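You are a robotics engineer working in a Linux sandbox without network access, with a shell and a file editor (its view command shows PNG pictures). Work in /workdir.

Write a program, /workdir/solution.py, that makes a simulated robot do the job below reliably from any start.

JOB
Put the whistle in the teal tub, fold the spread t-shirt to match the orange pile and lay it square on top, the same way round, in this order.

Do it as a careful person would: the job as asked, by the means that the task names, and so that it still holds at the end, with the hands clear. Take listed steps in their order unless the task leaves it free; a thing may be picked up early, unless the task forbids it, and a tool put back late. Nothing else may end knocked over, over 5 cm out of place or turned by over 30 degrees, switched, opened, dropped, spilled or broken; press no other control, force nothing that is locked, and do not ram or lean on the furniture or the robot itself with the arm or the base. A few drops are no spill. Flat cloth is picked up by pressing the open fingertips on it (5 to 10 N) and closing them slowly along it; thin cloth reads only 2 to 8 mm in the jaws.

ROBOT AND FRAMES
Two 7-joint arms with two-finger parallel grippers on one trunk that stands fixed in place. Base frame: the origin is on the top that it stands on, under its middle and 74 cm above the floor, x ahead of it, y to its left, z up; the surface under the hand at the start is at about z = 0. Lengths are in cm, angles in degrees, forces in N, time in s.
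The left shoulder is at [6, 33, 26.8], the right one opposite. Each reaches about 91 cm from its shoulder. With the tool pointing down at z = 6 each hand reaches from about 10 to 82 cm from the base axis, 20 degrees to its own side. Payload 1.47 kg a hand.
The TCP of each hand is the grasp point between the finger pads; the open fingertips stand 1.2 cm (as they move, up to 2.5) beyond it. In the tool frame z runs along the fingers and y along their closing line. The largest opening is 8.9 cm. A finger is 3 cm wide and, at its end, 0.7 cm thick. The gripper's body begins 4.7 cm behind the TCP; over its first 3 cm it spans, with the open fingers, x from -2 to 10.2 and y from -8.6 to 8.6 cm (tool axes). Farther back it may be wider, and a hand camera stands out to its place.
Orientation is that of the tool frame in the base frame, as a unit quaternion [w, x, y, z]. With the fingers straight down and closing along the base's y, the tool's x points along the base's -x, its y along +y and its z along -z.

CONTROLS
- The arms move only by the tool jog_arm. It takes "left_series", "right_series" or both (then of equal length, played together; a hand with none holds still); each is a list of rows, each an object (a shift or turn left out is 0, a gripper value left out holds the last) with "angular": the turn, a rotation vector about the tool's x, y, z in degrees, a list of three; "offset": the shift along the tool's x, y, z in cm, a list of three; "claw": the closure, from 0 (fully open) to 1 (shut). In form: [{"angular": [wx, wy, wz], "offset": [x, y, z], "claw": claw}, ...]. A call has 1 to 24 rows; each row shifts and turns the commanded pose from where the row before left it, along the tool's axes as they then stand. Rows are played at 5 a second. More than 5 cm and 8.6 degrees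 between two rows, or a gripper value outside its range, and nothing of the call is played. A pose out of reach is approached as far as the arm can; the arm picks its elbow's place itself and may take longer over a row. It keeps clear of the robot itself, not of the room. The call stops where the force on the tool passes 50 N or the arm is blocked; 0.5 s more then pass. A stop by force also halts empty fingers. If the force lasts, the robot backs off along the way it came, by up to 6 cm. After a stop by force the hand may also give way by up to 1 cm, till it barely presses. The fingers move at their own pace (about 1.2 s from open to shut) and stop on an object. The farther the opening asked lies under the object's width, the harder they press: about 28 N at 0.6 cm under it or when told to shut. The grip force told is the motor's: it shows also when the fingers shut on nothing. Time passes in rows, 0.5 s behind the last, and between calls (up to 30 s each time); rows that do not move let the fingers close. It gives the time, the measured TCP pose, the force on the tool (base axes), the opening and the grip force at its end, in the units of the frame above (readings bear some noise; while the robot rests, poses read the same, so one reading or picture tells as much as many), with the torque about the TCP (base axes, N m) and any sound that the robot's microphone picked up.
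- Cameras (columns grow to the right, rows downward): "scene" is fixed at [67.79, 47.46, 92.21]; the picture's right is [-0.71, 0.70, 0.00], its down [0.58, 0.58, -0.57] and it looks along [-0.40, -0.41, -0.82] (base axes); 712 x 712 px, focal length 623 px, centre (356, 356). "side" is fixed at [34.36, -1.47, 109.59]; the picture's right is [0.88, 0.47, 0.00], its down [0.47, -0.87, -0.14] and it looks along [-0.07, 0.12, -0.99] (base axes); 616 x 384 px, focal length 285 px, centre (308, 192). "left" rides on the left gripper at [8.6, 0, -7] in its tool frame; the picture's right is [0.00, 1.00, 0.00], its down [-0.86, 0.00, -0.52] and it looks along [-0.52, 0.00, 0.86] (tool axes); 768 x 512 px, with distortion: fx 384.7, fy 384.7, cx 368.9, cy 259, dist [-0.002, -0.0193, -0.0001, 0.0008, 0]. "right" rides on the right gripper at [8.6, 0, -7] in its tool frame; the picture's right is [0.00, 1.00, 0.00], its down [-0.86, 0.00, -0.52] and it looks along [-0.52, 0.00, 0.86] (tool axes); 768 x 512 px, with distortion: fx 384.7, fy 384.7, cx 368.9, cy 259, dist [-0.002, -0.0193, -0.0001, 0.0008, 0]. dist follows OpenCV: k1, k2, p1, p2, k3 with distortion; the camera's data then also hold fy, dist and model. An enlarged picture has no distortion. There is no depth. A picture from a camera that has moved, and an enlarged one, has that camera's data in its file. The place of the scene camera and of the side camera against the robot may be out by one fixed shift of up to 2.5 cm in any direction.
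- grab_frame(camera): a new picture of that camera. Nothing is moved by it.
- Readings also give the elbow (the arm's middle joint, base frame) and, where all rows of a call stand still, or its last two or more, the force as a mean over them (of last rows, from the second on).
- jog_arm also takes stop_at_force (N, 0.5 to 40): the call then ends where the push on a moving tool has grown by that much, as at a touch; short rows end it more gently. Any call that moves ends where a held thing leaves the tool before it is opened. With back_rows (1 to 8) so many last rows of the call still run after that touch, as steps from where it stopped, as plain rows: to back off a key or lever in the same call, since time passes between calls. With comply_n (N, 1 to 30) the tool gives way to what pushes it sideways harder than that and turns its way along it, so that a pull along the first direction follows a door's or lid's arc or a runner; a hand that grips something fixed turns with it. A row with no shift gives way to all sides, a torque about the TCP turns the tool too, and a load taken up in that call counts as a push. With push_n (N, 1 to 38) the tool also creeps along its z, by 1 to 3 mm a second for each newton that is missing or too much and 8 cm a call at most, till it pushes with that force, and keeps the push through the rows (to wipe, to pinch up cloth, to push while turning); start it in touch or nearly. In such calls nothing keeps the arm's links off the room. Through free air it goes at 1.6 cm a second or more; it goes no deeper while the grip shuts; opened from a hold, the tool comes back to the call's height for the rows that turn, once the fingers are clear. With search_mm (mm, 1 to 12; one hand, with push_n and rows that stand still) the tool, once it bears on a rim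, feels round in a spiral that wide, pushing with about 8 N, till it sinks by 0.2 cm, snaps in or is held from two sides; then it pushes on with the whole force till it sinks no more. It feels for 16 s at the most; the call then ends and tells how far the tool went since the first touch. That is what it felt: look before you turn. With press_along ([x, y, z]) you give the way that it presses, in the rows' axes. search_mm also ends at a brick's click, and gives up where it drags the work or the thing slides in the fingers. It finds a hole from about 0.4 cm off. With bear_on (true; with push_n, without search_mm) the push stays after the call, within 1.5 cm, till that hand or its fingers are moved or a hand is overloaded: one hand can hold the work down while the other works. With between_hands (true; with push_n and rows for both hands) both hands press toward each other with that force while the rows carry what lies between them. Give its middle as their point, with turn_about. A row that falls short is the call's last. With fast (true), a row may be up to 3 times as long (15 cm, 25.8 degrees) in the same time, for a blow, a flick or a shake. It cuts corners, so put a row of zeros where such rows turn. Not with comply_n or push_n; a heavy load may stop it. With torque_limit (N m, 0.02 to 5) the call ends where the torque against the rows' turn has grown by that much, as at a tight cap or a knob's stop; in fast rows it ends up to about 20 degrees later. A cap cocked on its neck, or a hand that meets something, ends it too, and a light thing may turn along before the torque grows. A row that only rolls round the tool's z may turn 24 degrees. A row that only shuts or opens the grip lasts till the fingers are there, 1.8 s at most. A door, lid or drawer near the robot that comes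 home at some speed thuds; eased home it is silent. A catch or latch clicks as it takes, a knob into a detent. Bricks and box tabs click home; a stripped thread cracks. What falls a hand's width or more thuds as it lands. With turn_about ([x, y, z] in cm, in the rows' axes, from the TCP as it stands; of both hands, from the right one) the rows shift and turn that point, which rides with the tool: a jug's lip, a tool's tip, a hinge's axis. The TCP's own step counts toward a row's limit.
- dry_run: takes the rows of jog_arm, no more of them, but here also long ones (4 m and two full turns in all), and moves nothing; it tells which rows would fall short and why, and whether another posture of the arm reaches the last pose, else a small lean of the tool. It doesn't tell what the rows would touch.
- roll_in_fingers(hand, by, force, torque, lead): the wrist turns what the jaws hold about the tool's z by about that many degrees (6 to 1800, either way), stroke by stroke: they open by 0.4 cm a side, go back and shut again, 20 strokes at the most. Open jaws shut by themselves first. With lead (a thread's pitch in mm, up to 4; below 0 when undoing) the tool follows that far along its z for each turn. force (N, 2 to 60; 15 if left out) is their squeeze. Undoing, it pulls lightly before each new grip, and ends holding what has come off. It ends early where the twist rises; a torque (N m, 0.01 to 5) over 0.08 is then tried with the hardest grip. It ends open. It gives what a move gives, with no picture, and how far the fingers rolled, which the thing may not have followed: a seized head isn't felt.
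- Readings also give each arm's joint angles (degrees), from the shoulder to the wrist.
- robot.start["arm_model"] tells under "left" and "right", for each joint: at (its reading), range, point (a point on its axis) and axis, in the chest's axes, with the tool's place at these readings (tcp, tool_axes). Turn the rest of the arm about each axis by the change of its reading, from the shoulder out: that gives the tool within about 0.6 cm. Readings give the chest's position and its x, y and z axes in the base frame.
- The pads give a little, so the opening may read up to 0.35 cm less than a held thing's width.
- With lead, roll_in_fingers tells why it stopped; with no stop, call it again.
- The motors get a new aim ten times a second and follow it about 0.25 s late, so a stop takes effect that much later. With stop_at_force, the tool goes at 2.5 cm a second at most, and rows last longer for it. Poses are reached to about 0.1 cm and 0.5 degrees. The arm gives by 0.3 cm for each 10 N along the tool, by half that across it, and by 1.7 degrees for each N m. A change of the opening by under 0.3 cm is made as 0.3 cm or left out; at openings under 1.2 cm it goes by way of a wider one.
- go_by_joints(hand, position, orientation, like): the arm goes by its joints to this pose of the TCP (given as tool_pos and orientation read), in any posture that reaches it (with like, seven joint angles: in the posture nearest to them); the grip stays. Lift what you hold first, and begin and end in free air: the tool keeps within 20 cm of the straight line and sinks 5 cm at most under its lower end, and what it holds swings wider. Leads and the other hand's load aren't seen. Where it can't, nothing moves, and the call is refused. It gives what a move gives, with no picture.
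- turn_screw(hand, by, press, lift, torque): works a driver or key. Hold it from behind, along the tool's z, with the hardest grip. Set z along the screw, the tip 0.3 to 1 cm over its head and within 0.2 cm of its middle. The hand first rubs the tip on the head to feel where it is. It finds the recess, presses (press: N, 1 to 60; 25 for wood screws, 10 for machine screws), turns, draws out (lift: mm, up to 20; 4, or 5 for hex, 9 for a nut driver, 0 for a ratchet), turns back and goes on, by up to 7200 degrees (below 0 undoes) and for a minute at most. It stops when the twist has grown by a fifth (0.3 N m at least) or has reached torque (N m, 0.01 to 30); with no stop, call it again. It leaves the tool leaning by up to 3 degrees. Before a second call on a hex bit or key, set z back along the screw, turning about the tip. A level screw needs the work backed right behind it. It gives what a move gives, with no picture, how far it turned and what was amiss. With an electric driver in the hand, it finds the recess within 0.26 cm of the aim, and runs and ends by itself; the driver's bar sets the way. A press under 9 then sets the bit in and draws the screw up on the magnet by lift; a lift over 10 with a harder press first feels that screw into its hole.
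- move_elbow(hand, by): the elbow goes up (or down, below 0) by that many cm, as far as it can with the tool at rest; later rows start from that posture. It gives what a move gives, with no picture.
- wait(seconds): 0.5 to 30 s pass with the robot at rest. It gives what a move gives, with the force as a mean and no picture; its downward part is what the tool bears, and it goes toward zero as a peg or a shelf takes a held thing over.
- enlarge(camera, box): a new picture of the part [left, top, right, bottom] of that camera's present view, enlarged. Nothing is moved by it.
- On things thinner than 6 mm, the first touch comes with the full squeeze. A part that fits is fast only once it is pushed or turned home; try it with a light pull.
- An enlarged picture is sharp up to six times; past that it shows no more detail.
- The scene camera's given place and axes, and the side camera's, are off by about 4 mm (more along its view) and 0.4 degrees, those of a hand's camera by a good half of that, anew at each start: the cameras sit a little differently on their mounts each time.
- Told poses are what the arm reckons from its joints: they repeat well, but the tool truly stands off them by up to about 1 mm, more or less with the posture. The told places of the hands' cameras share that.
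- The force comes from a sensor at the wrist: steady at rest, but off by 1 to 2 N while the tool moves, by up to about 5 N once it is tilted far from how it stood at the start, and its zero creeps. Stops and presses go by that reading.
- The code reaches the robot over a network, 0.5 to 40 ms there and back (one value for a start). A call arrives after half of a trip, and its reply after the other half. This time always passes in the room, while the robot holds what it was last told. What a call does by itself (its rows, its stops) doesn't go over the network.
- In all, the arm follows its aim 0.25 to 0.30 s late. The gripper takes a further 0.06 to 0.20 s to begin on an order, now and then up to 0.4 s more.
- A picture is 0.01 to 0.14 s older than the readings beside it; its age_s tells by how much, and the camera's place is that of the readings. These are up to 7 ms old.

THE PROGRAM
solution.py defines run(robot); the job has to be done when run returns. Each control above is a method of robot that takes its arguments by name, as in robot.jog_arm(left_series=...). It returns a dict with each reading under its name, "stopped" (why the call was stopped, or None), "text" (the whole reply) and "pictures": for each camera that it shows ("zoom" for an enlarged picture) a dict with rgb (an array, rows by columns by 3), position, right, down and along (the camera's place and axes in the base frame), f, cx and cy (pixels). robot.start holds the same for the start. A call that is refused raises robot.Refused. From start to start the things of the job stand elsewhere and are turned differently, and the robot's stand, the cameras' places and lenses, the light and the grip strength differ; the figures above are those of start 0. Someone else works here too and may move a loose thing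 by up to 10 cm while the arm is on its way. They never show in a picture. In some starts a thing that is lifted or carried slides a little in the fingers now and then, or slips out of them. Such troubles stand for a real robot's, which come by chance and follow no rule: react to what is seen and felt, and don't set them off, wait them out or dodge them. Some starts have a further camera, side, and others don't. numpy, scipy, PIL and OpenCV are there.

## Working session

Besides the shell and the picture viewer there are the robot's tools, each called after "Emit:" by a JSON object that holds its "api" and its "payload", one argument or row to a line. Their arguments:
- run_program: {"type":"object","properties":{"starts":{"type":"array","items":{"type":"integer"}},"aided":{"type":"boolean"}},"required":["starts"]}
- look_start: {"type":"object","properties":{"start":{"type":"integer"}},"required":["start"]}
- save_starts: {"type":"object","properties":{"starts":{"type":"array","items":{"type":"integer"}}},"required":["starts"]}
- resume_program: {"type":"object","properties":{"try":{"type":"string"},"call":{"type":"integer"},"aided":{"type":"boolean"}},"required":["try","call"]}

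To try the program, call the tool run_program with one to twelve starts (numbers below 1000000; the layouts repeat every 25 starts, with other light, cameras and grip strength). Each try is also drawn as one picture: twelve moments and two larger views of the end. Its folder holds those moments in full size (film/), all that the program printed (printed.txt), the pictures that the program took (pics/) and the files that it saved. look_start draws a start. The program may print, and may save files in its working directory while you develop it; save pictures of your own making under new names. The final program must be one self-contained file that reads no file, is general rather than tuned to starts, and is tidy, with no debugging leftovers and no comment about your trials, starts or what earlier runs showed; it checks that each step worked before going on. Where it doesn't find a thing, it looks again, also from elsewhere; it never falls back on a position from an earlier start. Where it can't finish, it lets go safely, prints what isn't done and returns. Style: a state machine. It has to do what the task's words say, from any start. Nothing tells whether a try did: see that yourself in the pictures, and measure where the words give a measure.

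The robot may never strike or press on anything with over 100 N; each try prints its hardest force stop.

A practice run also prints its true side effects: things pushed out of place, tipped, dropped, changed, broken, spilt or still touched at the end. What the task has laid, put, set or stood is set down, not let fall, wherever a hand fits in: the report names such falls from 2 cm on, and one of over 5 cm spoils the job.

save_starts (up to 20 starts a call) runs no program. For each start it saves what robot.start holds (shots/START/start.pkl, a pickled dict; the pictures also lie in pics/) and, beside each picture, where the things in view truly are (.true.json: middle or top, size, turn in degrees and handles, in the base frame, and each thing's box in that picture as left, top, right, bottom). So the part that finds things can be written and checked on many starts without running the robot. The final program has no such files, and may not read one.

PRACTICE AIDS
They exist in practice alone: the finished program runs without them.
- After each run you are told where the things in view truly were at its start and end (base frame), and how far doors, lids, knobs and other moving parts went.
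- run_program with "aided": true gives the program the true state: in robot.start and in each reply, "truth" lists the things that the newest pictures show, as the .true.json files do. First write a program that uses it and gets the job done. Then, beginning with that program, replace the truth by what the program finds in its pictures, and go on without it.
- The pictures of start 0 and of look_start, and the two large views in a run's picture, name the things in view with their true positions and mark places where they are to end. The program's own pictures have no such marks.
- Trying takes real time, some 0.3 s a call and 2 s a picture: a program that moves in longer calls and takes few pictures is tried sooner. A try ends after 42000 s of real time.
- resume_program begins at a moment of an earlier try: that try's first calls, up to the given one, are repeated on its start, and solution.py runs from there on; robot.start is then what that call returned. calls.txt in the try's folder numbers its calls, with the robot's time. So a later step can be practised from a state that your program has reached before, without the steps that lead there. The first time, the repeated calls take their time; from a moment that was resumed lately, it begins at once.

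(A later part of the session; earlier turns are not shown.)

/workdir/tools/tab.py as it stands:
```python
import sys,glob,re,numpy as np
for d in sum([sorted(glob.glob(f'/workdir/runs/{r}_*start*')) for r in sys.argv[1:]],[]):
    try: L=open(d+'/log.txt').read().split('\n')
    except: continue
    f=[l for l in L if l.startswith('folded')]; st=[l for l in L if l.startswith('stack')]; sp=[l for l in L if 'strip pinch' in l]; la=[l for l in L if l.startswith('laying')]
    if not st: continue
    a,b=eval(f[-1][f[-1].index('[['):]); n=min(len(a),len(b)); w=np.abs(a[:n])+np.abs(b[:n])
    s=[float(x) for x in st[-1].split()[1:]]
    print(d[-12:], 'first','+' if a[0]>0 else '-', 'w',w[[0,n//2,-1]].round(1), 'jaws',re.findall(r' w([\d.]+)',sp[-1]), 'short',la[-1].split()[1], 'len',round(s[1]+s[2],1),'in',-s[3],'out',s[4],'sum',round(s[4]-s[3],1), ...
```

```bash
cd /workdir && sed -n 1,300p src/c_job.py
```

```text
# ---------------------------------------------------------------- the job

WHISTLE_OPENING = 4.0
WHISTLE_OUTLINE = np.array([[-2.0, 0.0], [-1.0, 1.1], [-1.0, -1.1], [0.8, 1.1], [0.8, -1.1], [3.4, 0.5], [3.4, -0.5]])
FINGER_CORNERS = np.array([[x, side * y, z] for x in (-FINGER_HALF, FINGER_HALF) for side in (1, -1)
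                           for y, z in [(2.2, TIP)] + [(2.65, z) for z in np.arange(0.25, -2.5, -0.5)]])
SURVEY_SPOTS = ((38.0, 23.0), (40.0, 44.0), (46.0, 13.0))

TUB_GAP, TUB_DRAW = 0.9, 2.6
NEAREST_PINCH = 10.0
END_INSET = 2.4
SIDE_OPENING = 3.2
FOLD_INSET = 1.4
FOLD_TAPER = 0.25
FIRST_DRAW = (4.5, 10.0)
SIDE_LIFT = (2.3, 1.2)
SIDE_PULL = (0.7, 1.2)
STRIP_OPENING = 4.5
STRIP_INSET = 3.0
LANDING_DRAG = 0.0
LEAST_SHORT = 0.0
LANDING_LEAD = 5.0
LANDING_ASIDE = 0.8
INNER_TILTS = ((40, 0), (45, 5), (50, 10), (58, 20))
MOST_VISITS = 8


class State(Enum):
    SURVEY = auto()
    FIND_WHISTLE = auto()
    PICK_WHISTLE = auto()
    PASS_WHISTLE = auto()
    PUT_IN_TUB = auto()
    CHECK_TUB = auto()
    MEASURE_SHIRT = auto()
    FREE_TUB = auto()
    SLIDE_SHIRT = auto()
    FOLD_SIDE = auto()
    PINCH_STRIP = auto()
    CARRY_STRIP = auto()
    LAY_ON_PILE = auto()
    CHECK_STACK = auto()
    DONE = auto()


class Job:
    """One method for each state; each returns the state that follows."""

    def __init__(self, robot):
        self.arms = Arms(robot)
        self.released_in_tub = self.whistle_in_tub = self.shirt_on_pile = False
        self.outer = self.inner = None
        self.table = self.cloth = self.pile = self.tub = None
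        self.whistle = self.held = None
        self.ruled_out = []
        self.shirt = self.frame = self.strip_half = None
        self.tub_drawn = 0
        self.folded = []
        self.laying = None

    def run(self):
        state, visits = State.SURVEY, dict.fromkeys(State, 0)
        state = restore(self, state)  #dbg
        try:
            while state is not State.DONE:
                visits[state] += 1
                log(self.arms, state.name)  #dbg
                keep(self, state)  #dbg
                if state.name == STOP_AT: return  #dbg
                if visits[state] > MOST_VISITS:
                    raise Trouble(f"{state.name} does not succeed")
                state = getattr(self, state.name.lower())()
                if SKIP_WHISTLE and state is State.FIND_WHISTLE: state = State.MEASURE_SHIRT  #dbg
        except (Trouble, self.arms.robot.Refused) as trouble:
            self.let_go()
            print(f"Stopped, as {trouble}.")
        if not self.whistle_in_tub:
            print("Not done: the whistle is not in the tub.")
        if not self.shirt_on_pile:
            print("Not done: the t-shirt does not lie folded on the pile.")

    def let_go(self):
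        """Sets down what the hands hold and draws them clear."""
        arms = self.arms
        holding = [h for h in HANDS if 0.12 < arms.opening(h) < 2.6 and arms.state[h + "_grip_force"] > 5]
        if holding:
            sink = min(arms.pose(h)[0][2] for h in holding) - TIP - 1.0
            arms.move({h: [shifted(arms.pose(h), -max(sink, 0.1) * UP)] for h in holding}, stop_at_force=4)
            arms.jaws(holding, 3.2)
        arms.rise(HANDS, 22)

    # ---- looking

    def look_over_table(self, spot=SURVEY_SPOTS[0]):
        axes = leaning(upright(vec(1, 0)), vec(1, 0), 22)
        self.arms.rise(HANDS, 12)
        if not self.arms.travel_all({h: (vec(spot[0], SIDE[h] * spot[1], 45), axes) for h in HANDS}):
            raise Trouble("the hands cannot get above the table")
        if max(self.arms.opening(h) for h in HANDS) > 0.5:
            self.arms.jaws(HANDS, 0)
        return [self.arms.look(h) for h in HANDS]

    def look_at_cloth(self, views):
        """Keeps the top view and the spread shirt's mask; returns the masks of other cloth."""
        self.table = Plan.of_table(views)
        blobs = self.table.blobs(self.table.cloth(), 200)
        if not blobs:
            raise Trouble("no cloth is in sight")
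        self.cloth = blobs[0]
        save_plan(self.table, f"plan_{self.arms.n:03d}.jpg", self.cloth)  #dbg
        return blobs[1:]

    def measure_pile(self, near, collar_to_hem):
        outward = self.arms.outward(self.outer, near)
        axes = leaning(upright(outward), outward, 18)
        above = (near * LEVEL + 46 * UP - axes @ CAMERA, axes)
        if not self.arms.travel(self.outer, shifted(above, -9 * SIDE[self.outer] * axes[:, 1])):
            raise Trouble("the hand cannot get above the pile")
        views = [self.arms.look(self.outer)]
        self.arms.move({self.outer: [above]})
        pile = Pile(views + [self.arms.look(self.outer)], near, collar_to_hem)
        note("pile", pile.frame.origin, pile.frame.degrees, pile.length, pile.width, pile.height)  #dbg
        return pile

    def park(self, hand):
        return self.arms.travel(hand, (vec(26, SIDE[hand] * 52, 45), upright(heading(SIDE[hand] * 45))))

    def survey(self):
        views = []
        for spot in SURVEY_SPOTS:
            views += self.look_over_table(spot)
            piles, self.tub = self.look_at_cloth(views), locate_tub(views)
            if piles and self.tub:
                near = self.table.middle(piles[0])
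                self.outer, self.inner = HANDS if near[1] > 0 else HANDS[::-1]
                self.pile = self.measure_pile(near, Shirt(self.table, self.cloth).frame.u)
                return State.FIND_WHISTLE
        raise Trouble("the pile or the tub is not in sight")

    # ---- the whistle

    def find_whistle(self):
        doubtful = []
        for spot in SURVEY_SPOTS:
            views = self.look_over_table(spot)
            self.tub = locate_tub(views) or self.tub
            for whistle in locate_whistles(views):
                note("sighted", whistle.barrel, bearing(whistle.mouth))  #dbg
                at_foot = min(apart(whistle.barrel, self.arms.shoulder[h]) for h in HANDS) < 9
                failures = sum(apart(whistle.barrel, point) < 3 for point in self.ruled_out)
                if not (at_foot or failures or self.tub.holds(whistle.barrel, 3.0)):
                    self.whistle = whistle
                    return State.PICK_WHISTLE
                doubtful.append((failures + at_foot, whistle))
        if not doubtful and self.released_in_tub:
            self.whistle_in_tub = True
            return State.MEASURE_SHIRT
        if not doubtful:
            raise Trouble("the whistle is not in sight")
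        self.whistle = min(doubtful, key=lambda entry: entry[0])[1]
        return State.PICK_WHISTLE

    def grasp_pose(self, whistle, twist, lean):
        """The jaws close across the barrel; the hand leans about their closing line, so both tips stay level."""
        camera_side = turn(UP, twist) @ whistle.mouth
        height = self.pile.floor_at(whistle.barrel) + (0.75 if whistle.by_cloth else 0.45)
        return at_tips(whistle.barrel + 0.3 * whistle.mouth + height * UP, leaning(upright(camera_side), camera_side, lean))

    def ways_to_grasp(self, hand):
        """Twists and leans with which a hand reaches the whistle, the plainest first."""
        ways = []
        for twist in (0, 20, -20, 180, 200, 160):
            for lean in (0, 15, -15, 30, 45)[:4 if hand == self.outer else 5]:
                pose = self.grasp_pose(self.whistle, twist, lean)
                if self.arms.in_reach(hand, pose) and self.arms.in_reach(hand, hovering(pose)):
                    cost = abs(lean) + 0.6 * abs(wrap(2 * twist)) / 2 + 0.1 * self.arms.wrist_roll(hand, pose)
                    ways.append((cost, twist, lean))
        return [way[1:] for way in sorted(ways)]

    def hover_over_whistle(self):
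        """Brings a hand over the whistle, the tub's own if it can; returns it with its twist and lean."""
        by_other_arm = apart(self.whistle.barrel, self.arms.shoulder[self.inner]) < 20
        for hand, other in [(self.outer, self.inner), (self.inner, self.outer)][int(by_other_arm):]:
            ways = self.ways_to_grasp(hand)[:6]
            if ways and self.park(other):
                for way in ways:
                    pose = self.grasp_pose(self.whistle, *way)
                    if self.arms.travel(hand, hovering(pose)) and self.arms.could_move(hand, pose):
                        return hand, way
        return None, None

    def pick_whistle(self):
        arms, expected = self.arms, self.whistle
        hand, way = self.hover_over_whistle()
        sightings = []
        if hand:
            arms.jaws([hand], WHISTLE_OPENING)
            height = self.pile.floor_at(expected.barrel) + WHISTLE_HEIGHT / 2
            sightings = whistles_in(Plan.around([arms.look(hand)], expected.barrel, 14, height, 0.1))
        if not sightings:
            self.ruled_out.append(expected.barrel)
            return State.FIND_WHISTLE
        self.whistle = whistle = min(sightings, key=lambda w: apart(w.barrel, expected.barrel))
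        note("close", hand, way, whistle.barrel, bearing(whistle.mouth), whistle.by_cloth)  #dbg
        pose = self.grasp_pose(whistle, *way)
        if apart(whistle.barrel, expected.barrel) > 3 or whistle.mouth @ expected.mouth < 0.9:
            return State.PICK_WHISTLE
        if arms.move({hand: [backed(pose, 3.0)]}) and arms.move({hand: [pose]}, step=0.6, stop_at_force=6):
            arms.jaws([hand], 0)
        log(arms, "grasp", [hand])  #dbg
        if not 1.7 < arms.opening(hand) < 3.2:
            arms.jaws([hand], WHISTLE_OPENING)
            arms.move({hand: [hovering(pose)]})
            return State.FIND_WHISTLE
        p, axes = arms.pose(hand)
        outline = Frame(whistle.barrel, bearing(whistle.mouth))
        floor = self.pile.floor_at(whistle.barrel)
        points = np.vstack([outline.point(*WHISTLE_OUTLINE.T, floor + z) for z in (0.0, WHISTLE_HEIGHT)])
        self.held = ((points - p) @ axes, way[1])
        arms.move({hand: [hovering(pose)]})
        if not self.holds_whistle(hand):
            return State.FIND_WHISTLE
        return State.PUT_IN_TUB if hand == self.outer else State.PASS_WHISTLE

    def holds_whistle(self, hand):
        return self.arms.opening(hand) > 0.4

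    def set_whistle_down(self, hand, pose):
        """Lowers the whistle till it touches and lets go; tells whether it has come down to the pose."""
        arms, above = self.arms, shifted(pose, 5.5 * UP)
        arms.move({hand: [above]})
        arms.move({hand: [shifted(pose, -0.8 * UP)]}, step=0.5, stop_at_force=4)
        log(arms, "down", [hand]); note("  aimed", pose[0])  #dbg
        arrived = arms.pose(hand)[0][2] < pose[0][2] + 1.5
        if arrived:
            arms.jaws([hand], max(arms.opening(hand), 2.2) + 0.9)
        arms.move({hand: [above, hovering(pose)]})
        return arrived

    def pass_whistle(self):
        """Lays the whistle on bare table where the tub's hand reaches it."""
        arms, table = self.arms, self.table
        bare = table.seen & (ndimage.distance_transform_edt(~table.cloth()) * table.cell > 6)
        spans = np.array([apart(table.points, arms.shoulder[h]) for h in HANDS])
        x = table.points[..., 0]
        free = bare & ~self.tub.holds(table.points, 10) & (spans.min(0) > 27) & (20 < x) & (x < 55)
        if not free.any():
            raise Trouble("there is no room to pass the whistle on")
        spot = table.points[free][np.argmin(spans.max(0)[free])] * LEVEL
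        along = arms.outward(self.outer, spot)
        poses = [at_tips(spot + 0.5 * UP, leaning(upright(d), d, self.held[1])) for d in (along, -along, np.cross(UP, along))]
        for pose in poses:
            arrived = arms.in_reach(self.inner, pose) and arms.travel(self.inner, hovering(pose))
            if not self.holds_whistle(self.inner) or (arrived and self.set_whistle_down(self.inner, pose)):
                self.ruled_out = []
                return State.FIND_WHISTLE
        raise Trouble("the whistle cannot be passed on")

    def poses_in_tub(self):
        """Poses that have the whistle on the tub's floor and the hand clear of its walls, the roomiest first."""
        arms, tub, options = self.arms, self.tub, []
        outward = arms.outward(self.outer, tub.middle)
        for lean in (0, 8, 14, 19, 24, 30):
            for degrees in range(0, 360, 15):
                axes = leaning(upright(heading(tub.frame.degrees + degrees)), -outward, lean)
                parts = np.vstack([self.held[0], FINGER_CORNERS]) @ axes.T
                z = TUB_WALL - parts[:, 2].min()
                u, v = Frame((0, 0), tub.frame.degrees).local(parts[parts[:, 2] + z < TUB_HEIGHT + 0.2])
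                room = min(tub.length - np.ptp(u), tub.width - np.ptp(v)) / 2 - TUB_WALL
                pose = (tub.frame.point(-(u.max() + u.min()) / 2, -(v.max() + v.min()) / 2, z), axes)
                corners = pose[0] + HAND_CORNERS @ axes.T
                clear = corners[:, 2].min() > 5.5 and apart(corners, arms.shoulder[self.outer]).min() > 9
                if clear and arms.in_reach(self.outer, pose):
                    options.append((0.015 * lean + 0.002 * arms.wrist_roll(self.outer, pose) - min(room, 1.0), pose))
        return [pose for _, pose in sorted(options, key=lambda option: option[0])]

    def put_in_tub(self):
        arms, hand = self.arms, self.outer
        for pose in self.poses_in_tub()[:10]:
            arrived = arms.travel(hand, hovering(pose, 13))
            if not self.holds_whistle(hand):
                return State.CHECK_TUB if apart(arms.pose(hand)[0], self.tub.middle) < 12 else State.FIND_WHISTLE
            if arrived and arms.could_move(hand, pose):
                break
        else:
            raise Trouble("the hand cannot get into the tub")
        view, expected = arms.look(hand), self.tub
        self.tub = measure_tub(view, expected.middle) or locate_tub([view]) or expected
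        note("tub", self.tub.middle, self.tub.frame.degrees, self.tub.length, self.tub.width)  #dbg
        near = [p for p in self.poses_in_tub() if np.trace(p[1].T @ pose[1]) > 2.85]
        if apart(self.tub.middle, expected.middle) > 2.5 or not near or not self.set_whistle_down(hand, near[0]):
            return State.PUT_IN_TUB
        self.released_in_tub = True
        return State.CHECK_TUB

    def check_tub(self):
        for rise in (0, 10):
            self.arms.move({self.outer: [backed(self.arms.pose(self.outer), rise + 2)]})
```

```bash
cd /workdir && sed -n 300,570p src/c_job.py; cat src/z_dbg.py
```

```text
            self.arms.move({self.outer: [backed(self.arms.pose(self.outer), rise + 2)]})
            view = self.arms.look(self.outer)
            tub = measure_tub(view, self.tub.middle)
            if tub: note("black in tub", black_area_in(view, tub))  #dbg
            self.whistle_in_tub = bool(tub) and black_area_in(view, tub) > 1.5
            if self.whistle_in_tub:
                self.tub = tub
                return State.MEASURE_SHIRT
        return State.FIND_WHISTLE

    # ---- the shirt

    def fold_line(self):
        """How far from the shirt's middle line its sides are folded."""
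        return self.pile.width / 2 - FOLD_INSET

    def fold_ends(self):
        """Where along a fold line the hands pinch, the nearer place first."""
        ends = (self.shirt.shoulder(self.fold_line()) + END_INSET, self.shirt.length - END_INSET)
        return ends if self.frame.u[0] > 0 else ends[::-1]

    def measure_shirt(self):
        self.look_at_cloth(self.look_over_table())
        if not self.folded:
            self.shirt = Shirt(self.table, self.cloth)
            self.frame = self.shirt.frame
            note("shirt", self.frame.origin, self.frame.degrees, self.shirt.length, self.shirt.half_body, self.shirt.half_span)  #dbg
            if self.frame.u @ self.pile.frame.u < 0.5:
                raise Trouble("the t-shirt lies turned too far from the pile")
            if self.tub_drawn < 2 and self.cloth_at_tub() is not None:
                return State.FREE_TUB
            too_near = self.frame.point(self.fold_ends()[0], 0)[0] < NEAREST_PINCH
            return State.SLIDE_SHIRT if too_near else State.FOLD_SIDE
        for _ in range(2):
            outline = Outline(self.table.points[self.cloth], self.frame)
            hem = outline.bottom()
            top = hem - self.shirt.length
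            if len(self.folded) == 1:
                side = self.folded[0]
                line = line_fit(*outline.side(-side, hem - 25, hem - 2)) + [side * self.shirt.half_body, 0]
            else:
                line = outline.middle_line(top + 6, hem - 2)
            self.frame = self.frame.along(top, *line)
        outline = Outline(self.table.points[self.cloth], self.frame)
        edges = [outline.half_width(side, 6, self.shirt.length - 2) for side in self.folded]
        note("folded", self.frame.origin, self.frame.degrees, "top", outline.top(), [outline.side(s, 4, self.shirt.length - 1)[1][::12].round(1).tolist() for s in self.folded])  #dbg
        if max(abs(edge - self.fold_line()) for edge in edges) > 3:
            raise Trouble("a side of the t-shirt has not folded under")
        self.strip_half = np.mean(edges)
        return State.FOLD_SIDE if len(self.folded) == 1 else State.PINCH_STRIP

    def lies_as_seen(self, hand):
        """Whether the cloth below a hand still lies where it was measured."""
        colours, seen = self.arms.look(hand).sample(self.table.points)
        below = seen & (apart(self.table.points, self.arms.pose(hand)[0]) < 14)
        bare = below & ~ndimage.binary_dilation(self.cloth, iterations=6) & (orangeness(colours) > 0.15)
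        bare &= ~self.pile.covers(self.table.points, 5.0)
        rim = below & ndimage.binary_erosion(self.cloth, iterations=6) & ~ndimage.binary_erosion(self.cloth, iterations=14)
        wrong = self.table.area(bare) + self.table.area(rim & (orangeness(colours) < 0.08))
        note("  lies as seen", hand, self.table.area(below), self.table.area(bare), wrong)  #dbg
        return wrong < 25

    def cloth_at_tub(self):
        """Where the spread shirt touches the tub, if it does."""
        points = self.table.points[self.cloth]
        touching = points[self.tub.holds(points, TUB_GAP)]
        return touching.mean(0) * LEVEL if len(touching) else None

    def free_tub(self):
        """Holds the sleeve and eases the tub off it, so that the cloth cannot drag the tub along."""
        arms, table, tub, contact = self.arms, self.table, self.tub, self.cloth_at_tub()
        away = max((tub.frame.u, tub.frame.v, -tub.frame.u, -tub.frame.v), key=lambda d: d @ (tub.middle - contact))
        firm = table.points[ndimage.distance_transform_edt(self.cloth) * table.cell > 2.0]
        spot = firm[np.argmin(apart(firm, contact - 3.5 * away))] * LEVEL
        outward = arms.outward(self.inner, spot)
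        hold = at_tips(spot + 0.2 * UP, leaning(upright(outward), outward, 25))
        axes = self.poses_in_tub()[0][1]
        to_wall = (tub.length if abs(away @ tub.frame.u) > 0.5 else tub.width) / 2 - TUB_WALL
        to_wall -= FINGER_HALF * abs(axes[:, 0] @ away) + 0.7 * abs(axes[:, 1] @ away)
        hook = at_tips(tub.middle + (to_wall - 1.0) * away + (TUB_HEIGHT - 1.3) * UP, axes)
        note("free", contact, away, spot, to_wall)  #dbg
        if not arms.travel_all({self.outer: hovering(hook), self.inner: hovering(hold)}):
            raise Trouble("the hands cannot get to the sleeve that touches the tub")
        held = arms.pinch({self.inner: hold}, SIDE_OPENING)
        rest = shifted(arms.pose(self.inner), 0.5 * UP)
        if held and arms.move({self.inner: [rest]}) and arms.move({self.outer: [hook]}, step=1.5, stop_at_force=5):
            self.tub_drawn += 1
            slack = arms.force(self.inner)
            arms.move({self.outer: [shifted(hook, (1.0 + TUB_DRAW) * away)]}, step=0.4, stop_at_force=15)
            for tug in np.arange(0.7, 5.0, 0.7):
                log(arms, "drawn")  #dbg
                if not 2.0 < (arms.force(self.inner) - slack) @ away < 20.0:
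                    break
                arms.move({self.inner: [shifted(rest, -tug * away)]})
            arms.move({self.outer: [shifted(arms.pose(self.outer), -away)], self.inner: [rest]}, step=1.0)
        arms.jaws([self.inner], SIDE_OPENING)
        arms.move({self.outer: [hovering(arms.pose(self.outer))], self.inner: [hovering(hold)]})
        return State.CHECK_TUB

    def slide_shirt(self):
        """Presses on the far end and draws the shirt away from the robot's stand."""
        arms, u = self.arms, self.fold_ends()[1] - 2 * math.copysign(1, self.frame.u[0])
        ahead = self.frame.u * math.copysign(1, self.frame.u[0])
        poses = {h: at_tips(self.frame.point(u, 0, 0.2) + 10 * SIDE[h] * np.cross(UP, ahead), upright(ahead)) for h in HANDS}
        shift = vec(NEAREST_PINCH + 3 - self.frame.point(self.fold_ends()[0], 0)[0], 0)
        arms.move({h: [shifted(poses[h], 12 * UP), shifted(poses[h], 3 * UP)] for h in HANDS}, opening=1.5)
        if arms.press(poses, 1.5, 5.0):
            arms.move({h: [shifted(arms.pose(h), shift)] for h in HANDS}, step=1.5)
        arms.rise(HANDS, 16)
        return State.MEASURE_SHIRT

    def fold_stations(self, side, far, target, lean):
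        """Where the hands go for a side fold: down to the pinch, through the swing, and away."""
        ahead = math.copysign(1, self.frame.u[0])

        def station(place, v, z, stretch=0.0):
            poses = {}
            for h in HANDS:
                to_hem = ahead if h == far else -ahead
                tips = place.point(self.fold_ends()[h == far] + to_hem * stretch, side * (v + to_hem * FOLD_TAPER), z)
                poses[h] = at_tips(tips, leaning(upright(ahead * place.u), ahead * place.u, lean * (h == far)))
            return poses
        bite = self.fold_line() - SIDE_OPENING / 2
        lift = self.shirt.half_span - bite - SIDE_OPENING + SIDE_LIFT[len(self.folded)]
        end = bite + SIDE_PULL[len(self.folded)]
        approach = [station(self.frame, self.fold_line(), z) for z in (14, 3, 0.2)]
        swing = [station(self.frame, bite - 1.5, 3, 0.2), station(target, end - lift + 1, lift, 0.2),
                 station(target, end - 1, 1.8, 0.2), station(target, end, 1.3, 0.2)]
        return approach, swing, [station(target, end + 0.7, z) for z in (4, 14)]

    def fold_side(self):
        """Lifts one fold line till the side hangs free, then lays the body out again over it."""
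        arms, frame = self.arms, self.frame
        off_centre = frame.point(self.shirt.length / 2, 0)[1]
        side = -self.folded[0] if self.folded else -math.copysign(1, off_centre * frame.v[1])
        draw = 0.0 if self.folded else np.clip(abs(off_centre), *FIRST_DRAW)
        target = Frame(frame.point(0, side * draw), frame.degrees)
        far = "left" if side * frame.v[1] > 0 else "right"
        for lean in (0, 8, 16, 24, 32):
            approach, swing, away = self.fold_stations(side, far, target, lean)
            if all(arms.in_reach(far, station[far]) for station in approach + swing):
                break
        else:
            raise Trouble("the t-shirt is out of reach")
        note("fold lean", lean)  #dbg
        if not arms.move_together(approach[:1], opening=SIDE_OPENING) or not self.lies_as_seen(far):
            return State.MEASURE_SHIRT
        arms.move_together(approach[1:2])
        if not arms.pinch(approach[2], SIDE_OPENING, -side * frame.v * (SIDE_OPENING / 2 - 0.2)):
            arms.jaws(HANDS, SIDE_OPENING)
            return State.MEASURE_SHIRT
        log(arms, "side pinch")  #dbg
        if not arms.move_together(swing, step=3.0):
            arms.move_together(swing[2:], step=3.0)
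        log(arms, "side laid")  #dbg
        arms.jaws(HANDS, 2.0)
        arms.move_together(away)
        self.frame = target
        self.folded.append(side)
        return State.MEASURE_SHIRT

    def across(self, frame):
        """The way across a garment from the inner hand to the outer one."""
        return frame.v * math.copysign(1, SIDE[self.outer] * frame.v[1])

    def strip_station(self, frame, u, z, tilt=INNER_TILTS[0], stretch=0.3):
        """Both hands across a garment; the inner one leans, to clear the other and to reach farther."""
        across = self.across(frame)
        aside = (self.strip_half - STRIP_INSET + stretch / 2) * across
        inner_axes = turn(UP, -SIDE[self.outer] * tilt[1]) @ leaning(upright(across), across, tilt[0])
        return {self.outer: at_tips(frame.point(u, 0, z) + aside, upright(across)),
                self.inner: at_tips(frame.point(u, 0, z) - aside, inner_axes)}

    def doubled_length(self):
        return self.shirt.length / 2 + 0.7

    def pinch_strip(self):
        arms, u = self.arms, self.doubled_length()
        above = self.strip_station(self.frame, u, 14, stretch=0)
        if not arms.travel_all(above):
            raise Trouble("the hands cannot get above the t-shirt")
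        arms.jaws(HANDS, STRIP_OPENING)
        if not self.lies_as_seen(self.outer):
            return State.MEASURE_SHIRT
        arms.move_together([self.strip_station(self.frame, u, 4, stretch=0)])
        if not arms.pinch(self.strip_station(self.frame, u, 0.4, stretch=0), STRIP_OPENING):
            arms.jaws(HANDS, STRIP_OPENING)
            return State.MEASURE_SHIRT
        log(arms, "strip pinch"); shots(arms, "pinch")  #dbg
        hang = u - STRIP_OPENING / 2
        arms.move_together([self.strip_station(self.frame, u - 1, 3), self.strip_station(self.frame, u - 10, hang + 2),
                            self.strip_station(self.frame, u - 10, self.pile.top + hang + 4)], step=3.0)
        return State.CARRY_STRIP

    def laying_path(self, place, tilts):
        """The doubled shirt hangs before the pile, sinks till its ends land and is laid out toward the far edge."""
        top, hang = self.pile.top, self.doubled_length() - STRIP_OPENING / 2
        end = self.pile.length - STRIP_OPENING / 2 + 0.45
        lag = LANDING_ASIDE + 0.15 * apart(place.origin, self.pile.frame.origin)
        drag = max(0.0, LANDING_DRAG - apart(place.origin, self.pile.frame.origin))
        landing = Frame(place.point(-drag, 0) + lag * self.across(place), place.degrees)
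        return [self.strip_station(landing, end - hang - LANDING_LEAD, top + hang + 4, tilts[0]),
                self.strip_station(landing, end - 11.5, top + 13, np.mean(tilts, axis=0)),
                self.strip_station(place, end - 1 - drag, top + 2.2, tilts[1]),
                self.strip_station(place, end, top + 1.8, tilts[1])]

    def plan_laying(self):
        """The path onto the pile, or as near to it as the inner hand can go; the outer one draws the rest."""
        arms, pile = self.arms, self.pile
        goal = self.laying_path(pile.frame, INNER_TILTS[:2])[-1][self.outer]
        draw = unit((goal[0] - pile.middle) * LEVEL)
        for short in np.arange(LEAST_SHORT, 30, 0.25):
            for tilts in product(INNER_TILTS, repeat=2):
                path = self.laying_path(Frame(pile.frame.origin - short * draw, pile.frame.degrees), tilts)
                poses = [station[self.inner] for station in path]
                if all(arms.in_reach(self.inner, pose) and arms.passes_other_arm(self.inner, pose) for pose in poses):
                    note("laying", short, tilts, draw)  #dbg
                    return path, goal
        raise Trouble("the pile is out of reach")

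    def carry_strip(self):
        arms = self.arms
        self.laying = self.plan_laying()
        arrived = arms.move_together(self.laying[0][:1], step=3.5)
        shots(arms, "over")  #dbg
        if not arms.hold_cloth(HANDS):
            raise Trouble("the t-shirt has slipped from the fingers")
        moved = self.pile.follow(arms.look(self.outer))
        return State.LAY_ON_PILE if arrived and not moved else State.CARRY_STRIP

    def lay_on_pile(self):
        arms = self.arms
        path, goal = self.laying
        arms.move_together(path[1:], step=2.5)
        log(arms, "laid"); shots(arms, "laid")  #dbg
        self.leave_cloth(self.inner)
        if apart(arms.pose(self.outer)[0], goal[0]) > 0.4:
            arms.move({self.outer: [goal]}, step=1.2)
        self.leave_cloth(self.outer)
        return State.CHECK_STACK

    def leave_cloth(self, hand):
        self.arms.jaws([hand], 2.2)
        pose = self.arms.pose(hand)
        self.arms.move({hand: [shifted(backed(pose, 3), UP), shifted(backed(pose, 10), 5 * UP)]})

    def check_stack(self):
        if not self.park(self.inner):
            raise Trouble("the hand cannot get clear of the pile")
        stack = self.measure_pile(self.pile.middle, self.pile.frame.u)
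        final_shots(self, stack)  #dbg
        u, v = self.pile.frame.local(stack.outline)
        overhang = max(-u.min(), u.max() - self.pile.length, np.abs(v).max() - self.pile.width / 2)
        note("stack", stack.height - self.pile.height, -u.min(), u.max() - self.pile.length, v.min() + self.pile.width / 2, v.max() - self.pile.width / 2)  #dbg
        if stack.height < self.pile.height + 0.3 or overhang > 3.0:
            raise Trouble("the t-shirt has not come to lie square")
        self.shirt_on_pile = True
        return State.DONE


def run(robot):
    setup(robot)  #dbg
    Job(robot).run()


def note(*a):
    with open("log.txt", "a") as f:
        print(*[round(float(x), 2) if isinstance(x, (float, np.floating)) else x.round(2).tolist() if isinstance(x, np.ndarray) else x for x in a], file=f)
def truth(r, name):
    t = r.get("truth") or []
    if isinstance(t, dict): t = t.get("things")
    return [x for x in t if x["name"] == name and "centre" in x]
def layout_of(point):
    W={0:(51.2,-26.1),1:(28.8,-39.4),2:(22.9,-32.4),3:(49.8,-34.1),4:(41.5,-20.2),5:(47.3,-29.2),6:(40.4,-38.8),7:(39.6,-29.3),8:(33,-37.2),9:(31.8,-31.1),10:(41.6,-30.4),11:(39,-24.7),12:(19.2,-30.1),13:(36.5,-38.6),14:(30.9,-31.8),15:(55.1,-31.3),16:(37.8,27.3),17:(43.6,-24.4),18:(32.4,-18.5),19:(48.3,-39.6),20:(37.7,-31.5),21:(47.5,-23.7),22:(21.5,-28.8),23:(26.8,-28.4),24:(11.9,-18.5)}
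    return min(W, key=lambda k: math.dist(W[k], point[:2]))
def log(g, tag, hands=HANDS):
    r = g.state
    note(f"[{g.n}] {tag} t={r['t']} real={time.time()-g.t0:.0f}", " | ".join(f"{h[0]} {np.round(r[h+'_tool_pos'],1).tolist()} F{r[h+'_force']} w{r[h+'_gripper_width']} J{[round(a) for a in r[h+'_joint angles']]}".replace(", ", ",") for h in hands))
def shots(g, tag, cams=("scene",)):
    for c in cams:
        r = g.call("grab_frame", camera=c); p = r["pictures"][c]
        cv2.imwrite(f"s_{g.n:03d}_{tag}_{c}.jpg", p["rgb"][:, :, ::-1])
        pickle.dump({k: v for k, v in p.items() if k != "rgb"}, open(f"s_{g.n:03d}_{tag}_{c}.pkl", "wb"))
        t = truth(r, "orange t-shirt")
        if t and c == cams[0]: note("   truth", tag, str({k: t[0][k] for k in ("own_corners", "neck", "top_z")}).replace(", ", ","))
def save_plan(plan, name, mask=None):
    im = np.zeros(plan.seen.shape + (3,), np.float32)
    for c, s in plan.samples[::-1]: im[s] = c[s]
    im = im.astype(np.uint8)[:, :, ::-1].copy()
    if mask is not None: im[mask & ~ndimage.binary_erosion(mask)] = (255, 0, 0)
    cv2.imwrite(name, im)
def setup(robot):
    L=None
def final_shots(job, stack):
    g=job.arms; P=job.pile; h=job.outer
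    pickle.dump(dict(origin=P.frame.origin,deg=P.frame.degrees,length=P.length,width=P.width,top=P.top,stack=stack.height),open("pile.pkl","wb"))
    if not LOOKS: return
    g.jaws([h],0); shots(g,"top",(h,))
    across=P.frame.v*math.copysign(1,SIDE[h]*P.frame.v[1])
    for tag,d,dist,z in (("a",across,27,17),("b",-across,27,17)):
        c=P.middle+5*UP; cam=P.middle-d*dist+z*UP
        pitch=math.degrees(math.atan2(dist,z-5))
        A=leaning(upright(-d),d,pitch-31+12)
        if g.travel(h,(cam-A@CAMERA,A)): shots(g,tag,(h,))
def flat(o):
    if isinstance(o,(Frame,Pile,Shirt,Box)): return {"__c":type(o).__name__,**{k:flat(v) for k,v in o.__dict__.items()}}
    return o
def unflat(o):
    if isinstance(o,dict) and "__c" in o:
        x=object.__new__(globals()[o["__c"]]); x.__dict__.update({k:unflat(v) for k,v in o.items() if k!="__c"}); return x
    return o
def keep(job,state):
    if VAR and job.whistle is not None:
        L=layout_of(job.whistle.barrel); v=VAR.get(L,{}); note("layout",L,v); globals().update(v); globals()["VAR"]={}
    if state.name in("MEASURE_SHIRT","PINCH_STRIP","CARRY_STRIP","LAY_ON_PILE","CHECK_STACK"):
        d={k:flat(getattr(job,k)) for k in("released_in_tub","whistle_in_tub","tub_drawn","held","outer","inner","pile","tub","shirt","frame","strip_half","folded","laying")}
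        pickle.dump((state.name,d,job.arms.shoulder),open(f"job_{job.arms.n:03d}_{state.name}.pkl","wb"))
def restore(job,state):
    if not RESUME: return state
    import base64
    name,d,sh=pickle.loads(base64.b64decode(RESUME)); job.__dict__.update({k:unflat(v) for k,v in d.items()}); job.arms.shoulder=sh
    return State[RESUME_AT or name]
def zoom(g,hand,point):
    v=g.look(hand); c,r=v.pixels(np.array(point,float)); c=float(np.clip(c,100,668)); r=float(np.clip(r,70,440))
    z=g.call("enlarge",camera=hand,box=[int(c-96),int(r-64),int(c+96),int(r+64)])["pictures"]["zoom"]
    cv2.imwrite(f"z_{g.n:03d}.jpg",z["rgb"][:,:,::-1])
```

```bash
cd /workdir && ls runs/ | tail -14 && ls runs/014_*413* runs/014_*413*/pics | head -80 && grep -v press runs/014_*413*/log.txt | cut -c1-330 | head -40
```

```text
013_start312
013_start316
014_start401
014_start406
014_start409
014_start412
014_start413
014_start414
014_start416
014_start418
014_start419
014_start421
014_start423
014_start424
runs/014_start413:
calls.txt
film
film.png
follow.jpg
job_030_MEASURE_SHIRT.pkl
job_046_MEASURE_SHIRT.pkl
job_062_MEASURE_SHIRT.pkl
job_067_PINCH_STRIP.pkl
job_079_CARRY_STRIP.pkl
job_082_LAY_ON_PILE.pkl
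job_088_CHECK_STACK.pkl
log.txt
pics
pile.pkl
plan_005.jpg
plan_035.jpg
plan_051.jpg
plan_067.jpg
printed.txt
s_078_pinch_scene.jpg
s_078_pinch_scene.pkl
s_081_over_scene.jpg
s_081_over_scene.pkl
s_084_laid_scene.jpg
s_084_laid_scene.pkl
s_095_top_left.jpg
s_095_top_left.pkl
s_097_a_left.jpg
s_097_a_left.pkl
s_099_b_left.jpg
s_099_b_left.pkl
solution.py

runs/014_start413/pics:
000_left.json
000_left.png
000_right.json
000_right.png
000_scene.json
000_scene.png
000_side.json
000_side.png
005_left.json
005_left.png
006_right.json
006_right.png
008_left.json
008_left.png
011_left.json
011_left.png
013_left.json
013_left.png
014_right.json
014_right.png
021_left.json
021_left.png
029_left.json
029_left.png
036_left.json
036_left.png
041_left.json
041_left.png
042_right.json
042_right.png
045_left.json
045_left.png
061_left.json
061_left.png
062_right.json
062_right.png
065_right.json
065_right.png
081_left.json
081_left.png
082_right.json
082_right.png
087_left.json
087_left.png
096_scene.json
[0] SURVEY t=0.0 real=0 l [44.1,14.0,29.3] F[0.0,0.0,0.0] w8.88 J[40,-11,-13,117,-2,73,-152] | r [44.1,-35.6,27.2] F[0.0,0.0,0.0] w8.88 J[67,-39,-56,126,-32,80,-155]
pile [33.38, 35.1, 0.0] 0.91 23.73 21.07 3.8
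[9] FIND_WHISTLE t=13.6 real=86 l [37.7,35.4,36.6] F[-0.2,0.4,0.1] w0.0 J[-21,-47,10,137,10,72,-10] | r [38.0,-23.0,45.0] F[-0.5,-0.1,-0.2] w0.0 J[21,-40,1,122,-8,78,23]
sighted [37.95, -39.07, 0.0] 146.2
[12] PICK_WHISTLE t=15.7 real=106 l [38.0,23.0,45.0] F[-0.2,0.1,0.0] w0.0 J[22,-40,1,122,-8,78,23] | r [38.0,-23.0,45.0] F[-0.5,-0.2,-0.2] w0.0 J[21,-40,1,122,-8,78,23]
layout 13 {'LANDING_DRAG': 4.0}
close left (180, 30) [37.62, -38.98, 0.0] 146.77 False
[20] grasp t=28.6 real=200 l [37.1,-38.7,3.4] F[-0.2,0.2,0.1] w2.16 J[72,64,-4,60,-26,35,56]
[21] PUT_IN_TUB t=29.9 real=212 l [31.8,-35.2,14.4] F[-0.3,0.1,0.3] w2.16 J[76,41,-4,81,-27,38,59] | r [26.0,-52.0,45.0] F[-0.1,0.0,-0.1] w0.0 J[-44,-33,1,110,0,103,1]
tub [21.51, 32.25, 0.0] 84.29 12.36 7.43
!! stopped in row 13 (left hand): the force on the tool changed by as much as was asked; the commanded pose now lies on the row's line, as far along as the tool got []
[26] down t=36.8 real=269 l [22.2,32.2,3.9] F[-0.3,0.1,0.8] w2.16 J[4,-23,-1,174,-1,48,-2]
  aimed [22.17, 32.19, 4.62]
[28] CHECK_TUB t=39.4 real=284 l [26.0,32.0,15.6] F[-0.1,-0.1,0.3] w3.08 J[4,-34,-1,158,0,75,-2] | r [26.0,-52.0,45.0] F[-0.1,-0.2,-0.3] w0.0 J[-44,-33,1,110,0,103,1]
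black in tub 4.03
[30] MEASURE_SHIRT t=40.2 real=290 l [26.6,32.0,17.5] F[0.1,0.2,-0.1] w3.08 J[4,-34,-1,154,0,78,-2] | r [26.0,-52.0,45.0] F[0.0,0.0,-0.2] w0.0 J[-44,-33,1,110,0,103,1]
shirt [11.63, -8.06, 0.0] 1.65 49.86 18.2 27.89
[35] FOLD_SIDE t=46.8 real=335 l [38.0,23.0,45.0] F[-0.4,0.4,0.1] w0.0 J[22,-40,1,122,-8,78,23] | r [38.0,-23.0,45.0] F[-0.5,-0.1,-0.2] w0.0 J[22,-40,1,122,-8,78,22]
fold lean 0
  lies as seen left 479.48 0.0 0.0
[43] side pinch t=57.2 real=871 l [59.0,1.4,2.8] F[-1.0,1.9,6.3] w0.45 J[27,42,5,90,-6,47,36] | r [15.5,-0.3,2.7] F[-0.2,1.1,5.1] w0.36 J[25,2,48,156,-4,23,75]
[44] side laid t=62.4 real=1867 l [58.7,9.1,3.4] F[-0.9,-0.2,0.9] w0.45 J[20,35,5,101,-4,44,28] | r [14.9,7.2,3.5] F[0.4,-0.3,0.4] w0.36 J[28,16,47,140,-23,32,93]
[46] MEASURE_SHIRT t=65.8 real=2047 l [58.7,9.9,16.5] F[-0.3,0.2,0.0] w1.96 J[19,24,6,97,-2,60,27] | r [15.2,8.0,16.5] F[0.0,0.1,-0.2] w1.96 J[21,-8,55,133,9,52,68]
folded [11.51, -0.54, 0.0] 2.08 top 0.21 [[9.1, 9.1, 9.3, 9.1, 9.4, 9.2, 9.2, 9.0, 9.1, 9.1]]
[51] FOLD_SIDE t=72.6 real=2083 l [38.0,23.0,45.0] F[-0.4,0.1,-0.1] w0.0 J[21,-40,1,122,-7,78,22] | r [38.0,-23.0,45.0] F[-0.6,0.0,-0.2] w0.0 J[21,-40,1,122,-8,78,22]
fold lean 0
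  lies as seen right 473.04 0.0 0.0
[59] side pinch t=83.2 real=2417 l [15.8,-8.1,2.7] F[-0.1,-1.5,5.6] w0.45 J[35,17,40,139,-24,29,96] | r [59.4,-6.8,2.7] F[-0.7,-1.7,6.0] w0.39 J[24,39,3,97,-3,44,26]
[60] side laid t=88.3 real=2858 l [15.4,-8.7,3.5] F[0.3,0.6,0.4] w0.39 J[30,19,45,136,-25,33,97] | r [59.3,-7.8,3.4] F[-0.6,0.6,0.1] w0.39 J[23,37,3,98,-2,45,24]
[62] MEASURE_SHIRT t=91.7 real=2972 l [15.8,-9.6,16.5] F[-0.5,-0.1,-0.1] w1.99 J[21,-3,56,130,3,52,77] | r [59.3,-8.5,16.5] F[-0.3,0.2,-0.5] w1.99 J[22,26,3,93,-2,61,24]
folded [11.25, -1.3, 0.0] 2.1 top 0.34 [[9.4, 9.2, 9.3, 9.5, 9.5, 9.5, 9.4, 9.4, 9.2, 9.4], [-8.5, -9.3, -9.3, -9.2, -9.4, -9.4, -9.2, -9.3, -9.5, -9.3]]
[67] PINCH_STRIP t=97.3 real=2995 l [38.0,23.0,45.0] F[-0.5,-0.1,-0.1] w0.0 J[21,-40,1,122,-8,78,23] | r [38.0,-23.0,44.9] F[-0.5,0.1,-0.5] w0.0 J[22,-40,0,122,-8,78,23]
  lies as seen left 521.76 0.0 0.0
[77] strip pinch t=114.5 real=3395 l [36.7,5.8,3.0] F[-1.3,-0.5,7.1] w0.76 J[35,11,6,142,-2,27,135] | r [37.1,-7.3,3.2] F[0.0,-0.6,4.5] w0.64 J[64,13,-37,147,90,43,-145]
[79] CARRY_STRIP t=118.5 real=3637 l [26.7,5.7,34.0] F[-0.4,0.1,-0.7] w0.73 J[42,-26,8,123,4,83,141] | r [27.3,-7.5,34.3] F[-0.2,-0.5,-0.5] w0.64 J[43,-50,-10,149,29,60,-67]
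laying 0.0 ((40, 0), (40, 0)) [0.83, 0.56, 0.0]
follow [0.76, -0.54, 0.0] -0.67 20.79
[82] LAY_ON_PILE t=122.1 real=3836 l [22.8,42.1,34.1] F[-0.5,-0.3,-0.9] w0.73 J[31,-69,-25,138,-24,108,105] | r [23.0,28.6,34.6] F[0.2,-0.2,-0.5] w0.64 J[54,6,19,107,20,31,-33]
[83] laid t=127.5 real=4177 l [55.2,42.0,8.7] F[-1.0,-1.0,0.2] w0.73 J[111,-34,-117,118,-40,52,108] | r [55.4,28.3,9.0] F[0.0,-0.1,-0.1] w0.64 J[36,59,18,64,26,33,-68]
[88] CHECK_STACK t=132.8 real=4525 l [55.2,42.0,23.7] F[-0.2,0.0,-0.4] w2.24 J[98,-23,-98,108,-24,70,98] | r [55.5,21.9,21.6] F[0.2,-0.5,-0.4] w2.24 J[30,39,17,78,30,41,-69]
```

```bash
cd /workdir && grep -v press runs/014_*416*/log.txt | cut -c1-330 | tail -22; for s in 406 423; do echo == $s; grep -v press runs/014_*$s*/log.txt | cut -c1-300 | grep -E "close|grasp|down|aimed|tub |!!|black" | head -14; done; python3 tools/tab.py 014
```

```text
[57] MEASURE_SHIRT t=75.4 real=2209 l [56.2,9.3,16.4] F[-0.4,0.2,0.1] w1.99 J[19,20,7,102,-3,58,29] | r [12.7,8.7,16.5] F[0.1,0.2,-0.1] w1.99 J[22,-8,57,133,9,52,73]
folded [60.15, 1.0, 0.0] 181.9 top -0.06 [[-9.0, -9.1, -9.1, -9.3, -9.2, -9.4, -9.3, -9.1, -9.1, -9.0]]
[62] FOLD_SIDE t=80.4 real=2235 l [38.0,23.0,45.0] F[-0.1,0.6,0.3] w0.0 J[21,-40,2,122,-7,78,22] | r [38.0,-23.0,45.0] F[0.2,0.9,0.6] w0.0 J[22,-40,1,122,-8,78,22]
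fold lean 0
  lies as seen right 516.8 0.36 0.36
[70] side pinch t=89.6 real=2543 l [13.2,-9.0,2.8] F[0.2,-1.5,5.8] w0.48 J[36,19,42,138,-26,30,101] | r [56.5,-6.7,2.7] F[-1.1,-2.1,6.7] w0.48 J[24,34,4,105,-4,41,28]
[71] side laid t=93.9 real=2884 l [12.8,-9.3,3.5] F[0.3,0.5,0.6] w0.44 J[30,20,49,136,-28,34,103] | r [56.4,-7.6,3.4] F[-0.9,0.2,0.7] w0.44 J[23,33,4,105,-3,42,27]
[73] MEASURE_SHIRT t=96.4 real=2982 l [13.1,-10.3,16.5] F[-0.3,0.1,-0.1] w1.95 J[18,-3,62,130,3,52,80] | r [56.4,-8.5,16.5] F[0.0,-0.1,-0.1] w2.04 J[22,21,4,101,-2,59,25]
folded [59.96, 0.34, 0.0] 181.96 top -0.04 [[-9.3, -9.4, -9.2, -9.3, -9.3, -9.5, -9.4, -9.4, -9.6, -9.5], [9.5, 9.5, 9.3, 9.2, 9.2, 9.2, 9.3, 9.5, 10.0, 10.6]]
[78] PINCH_STRIP t=103.7 real=3012 l [38.0,23.0,45.0] F[-0.3,0.7,0.2] w0.0 J[22,-40,1,122,-8,78,22] | r [38.0,-22.9,45.0] F[-0.1,0.8,0.8] w0.0 J[23,-40,0,122,-8,78,24]
  lies as seen right 521.8 0.0 0.0
[88] strip pinch t=124.3 real=3712 l [34.2,6.4,3.2] F[-2.7,-0.6,6.9] w0.63 J[81,10,-48,152,99,39,-145] | r [34.8,-6.8,2.9] F[-0.1,-0.6,8.4] w0.67 J[32,8,10,146,-3,26,133]
[90] CARRY_STRIP t=127.3 real=3903 l [44.1,6.8,33.4] F[-0.8,-1.2,-0.8] w0.61 J[62,-22,-36,128,28,53,-76] | r [44.6,-6.8,32.8] F[-0.2,0.3,-0.8] w0.67 J[26,-2,8,103,1,80,122]
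laying 18.25 ((50, 10), (40, 0)) [-0.83, -0.56, 0.0]
[93] LAY_ON_PILE t=132.1 real=4158 l [47.4,-40.6,33.6] F[-0.7,-1.0,-1.0] w0.61 J[66,56,-24,40,50,45,-41] | r [47.9,-54.5,33.5] F[-0.1,0.5,-0.5] w0.67 J[3,-2,-29,102,-2,80,63]
[94] laid t=137.1 real=4459 l [19.2,-38.0,8.2] F[-0.5,-1.2,-0.8] w0.61 J[67,44,14,100,1,-2,-17] | r [19.4,-51.5,8.0] F[1.6,0.3,2.1] w0.67 J[-24,-42,-40,174,-36,47,59]
!! None ['left hand out of reach, approached as far as the arm can: row 1 (row 1: the arm would meet the other arm; short by 3.3 cm and 0.0 degrees)']
!! miss 13.77
[100] CHECK_STACK t=147.6 real=4890 l [19.2,-37.8,8.4] F[-0.5,-0.7,-0.7] w2.21 J[66,43,15,101,1,-2,-17] | r [4.2,-61.7,22.5] F[0.1,-0.2,0.0] w2.21 J[-21,-68,-51,145,-46,92,42]
pile [27.27, -52.81, 0.0] 184.87 25.92 21.12 5.8
!! refused right [14.0, -39.0, 18.5] [-0.01, 0.68, -0.73] [0.01, -0.73, -0.68]
stack 2.9 0.9 1.62 -1.9 -1.22
== 406
close right (0, 0) [40.74, -38.58, 0.0] 48.25 False
[20] grasp t=29.0 real=202 r [40.9,-38.4,2.9] F[-0.1,0.0,0.1] w2.05 J[-3,3,-6,153,1,24,-58]
!! stopped in row 13 (right hand): the force on the tool changed by as much as was asked; the commanded pose now lies on the row's line, as far along as the tool got []
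!! miss 0.7
[24] down t=38.3 real=274 r [31.6,20.2,2.9] F[-0.4,-0.8,1.3] w2.02 J[63,38,2,98,-2,44,92]
  aimed [31.6, 20.2, 3.0]
!! refused right [38.0, -23.0, 45.0] [0.93, 0.0, 0.37] [0.37, 0.0, -0.93]
close left (180, 0) [29.46, 21.46, 0.0] -29.03 False
close left (0, 0) [29.45, 21.06, 0.0] -25.18 False
[44] grasp t=60.0 real=422 l [29.7,21.0,3.0] F[0.0,-0.3,0.1] w2.16 J[-26,-21,64,168,43,29,-28]
tub [17.99, 47.91, 0.0] 125.13 12.47 7.75
!! stopped in row 11 (left hand): the force on the tool changed by as much as was asked; the commanded pose now lies on the row's line, as far along as the tool got []
!! miss 2.02
[50] down t=67.4 real=485 l [18.1,47.9,5.3] F[-0.1,-0.2,0.1] w2.16 J[-86,-30,43,170,26,51,-5]
== 423
close left (0, 0) [25.37, -29.32, 0.0] 17.01 False
[20] grasp t=30.3 real=219 l [25.6,-29.2,2.7] F[0.2,0.1,0.0] w2.16 J[73,50,-1,77,1,54,89]
tub [18.17, 57.89, 0.0] 99.04 12.06 7.48
!! stopped in row 8 (left hand): the force on the tool changed by as much as was asked; the commanded pose now lies on the row's line, as far along as the tool got []
!! miss 3.32
[26] down t=38.3 real=285 l [17.7,57.9,5.7] F[0.2,-0.1,0.0] w2.16 J[-17,-27,-57,166,-40,37,-13]
  aimed [17.69, 57.81, 3.14]
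tub [18.31, 58.08, 0.0] 99.46 11.94 7.61
!! stopped in row 13 (left hand): the force on the tool changed by as much as was asked; the commanded pose now lies on the row's line, as far along as the tool got []
!! miss 1.02
[32] down t=46.2 real=345 l [18.4,57.7,3.4] F[0.1,-0.1,0.2] w2.16 J[-115,-18,60,166,36,28,12]
  aimed [18.38, 57.67, 3.14]
black in tub 4.13
014_start401 first + w [18.3 19.2 19.5] jaws ['0.75', '0.73'] short 0.0 len 1.4 in 1.67 out -0.35 sum 1.3 ["layout 1 {'LANDING_DRAG': 4.0}"]
014_start406 first + w [19.4 19.3 19.4] jaws ['0.72', '0.65'] short 0.0 len 1.4 in 2.31 out -0.18 sum 2.1 ["layout 6 {'LANDING_DRAG': 4.0}"]
014_start409 first - w [19.1 18.8 18.7] jaws ['0.77', '0.65'] short 0.0 len 1.6 in 0.3 out 0.19 sum 0.5 ["layout 9 {'LANDING_DRAG': 4.0}"]
014_start412 first - w [18.3 18.5 18.7] jaws ['0.85', '0.67'] short 0.0 len 1.9 in -0.61 out 1.5 sum 0.9 ["layout 12 {'LANDING_DRAG': 4.0}"]
014_start413 first + w [17.9 18.9 18.7] jaws ['0.76', '0.64'] short 0.0 len 1.8 in 1.16 out -0.14 sum 1.0 ["layout 13 {'LANDING_DRAG': 4.0}"]
014_start414 first + w [19.1 19.1 19.3] jaws ['0.71', '0.65'] short 6.0 len 1.4 in 1.4 out -0.03 sum 1.4 ["layout 14 {'LEAST_SHORT': 6.0}"]
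014_start416 first - w [18.8 18.7 20.1] jaws ['0.63', '0.67'] short 18.25 len 2.5 in 1.9 out -1.22 sum 0.7 ['layout 16 {}']
014_start418 first - w [18.4 19.  19.1] jaws ['0.72', '0.64'] short 7.5 len 1.5 in 1.53 out 0.11 sum 1.6 ["layout 18 {'LEAST_SHORT': 6.0}"]
014_start419 first + w [17.7 18.6 18.7] jaws ['0.7', '0.62'] short 6.0 len 1.6 in 1.95 out 0.16 sum 2.1 ["layout 19 {'LEAST_SHORT': 6.0}"]
014_start421 first - w [18.4 18.8 18.8] jaws ['0.72', '0.64'] short 7.75 len 1.1 in 1.13 out 1.55 sum 2.7 ["layout 21 {'LEAST_SHORT': 6.0}"]
014_start423 first - w [18.  18.5 18.9] jaws ['0.75', '0.68'] short 7.5 len 1.9 in 1.45 out 0.27 sum 1.7 ["layout 23 {'LANDING_DRAG': 4.0}"]
014_start424 first - w [18.6 18.9 19.5] jaws ['0.73', '0.55'] short 7.75 len 1.4 in 0.84 out 0.13 sum 1.0 ["layout 24 {'LEAST_SHORT': 6.0}"]
```

```bash
cd /workdir && R=runs/014_start413; python3 - <<'E'
import cv2,numpy as np
R='runs/014_start413/pics/'
ims=[cv2.imread(R+n) for n in ('021_left.png','029_left.png','036_left.png','041_left.png')]
cv2.imwrite('view/a.png',np.vstack([np.hstack(ims[:2]),np.hstack(ims[2:])]))
E
cat $R/calls.txt | sed -n 14,34p | cut -c1-200
```

```text
14 22.0 s go_by_joints
15 22.0 s dry_run
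16 24.2 s jog_arm
17 24.2 s grab_frame
18 25.4 s jog_arm
19 27.2 s jog_arm
20 28.6 s jog_arm
21 29.9 s jog_arm
22 32.2 s go_by_joints
23 32.2 s dry_run
24 32.2 s grab_frame
25 33.3 s jog_arm
26 36.8 s jog_arm
27 38.0 s jog_arm
28 39.4 s jog_arm
29 40.2 s jog_arm
30 40.2 s grab_frame
31 42.5 s go_by_joints
32 44.6 s go_by_joints
33 46.8 s jog_arm
34 46.8 s grab_frame
```

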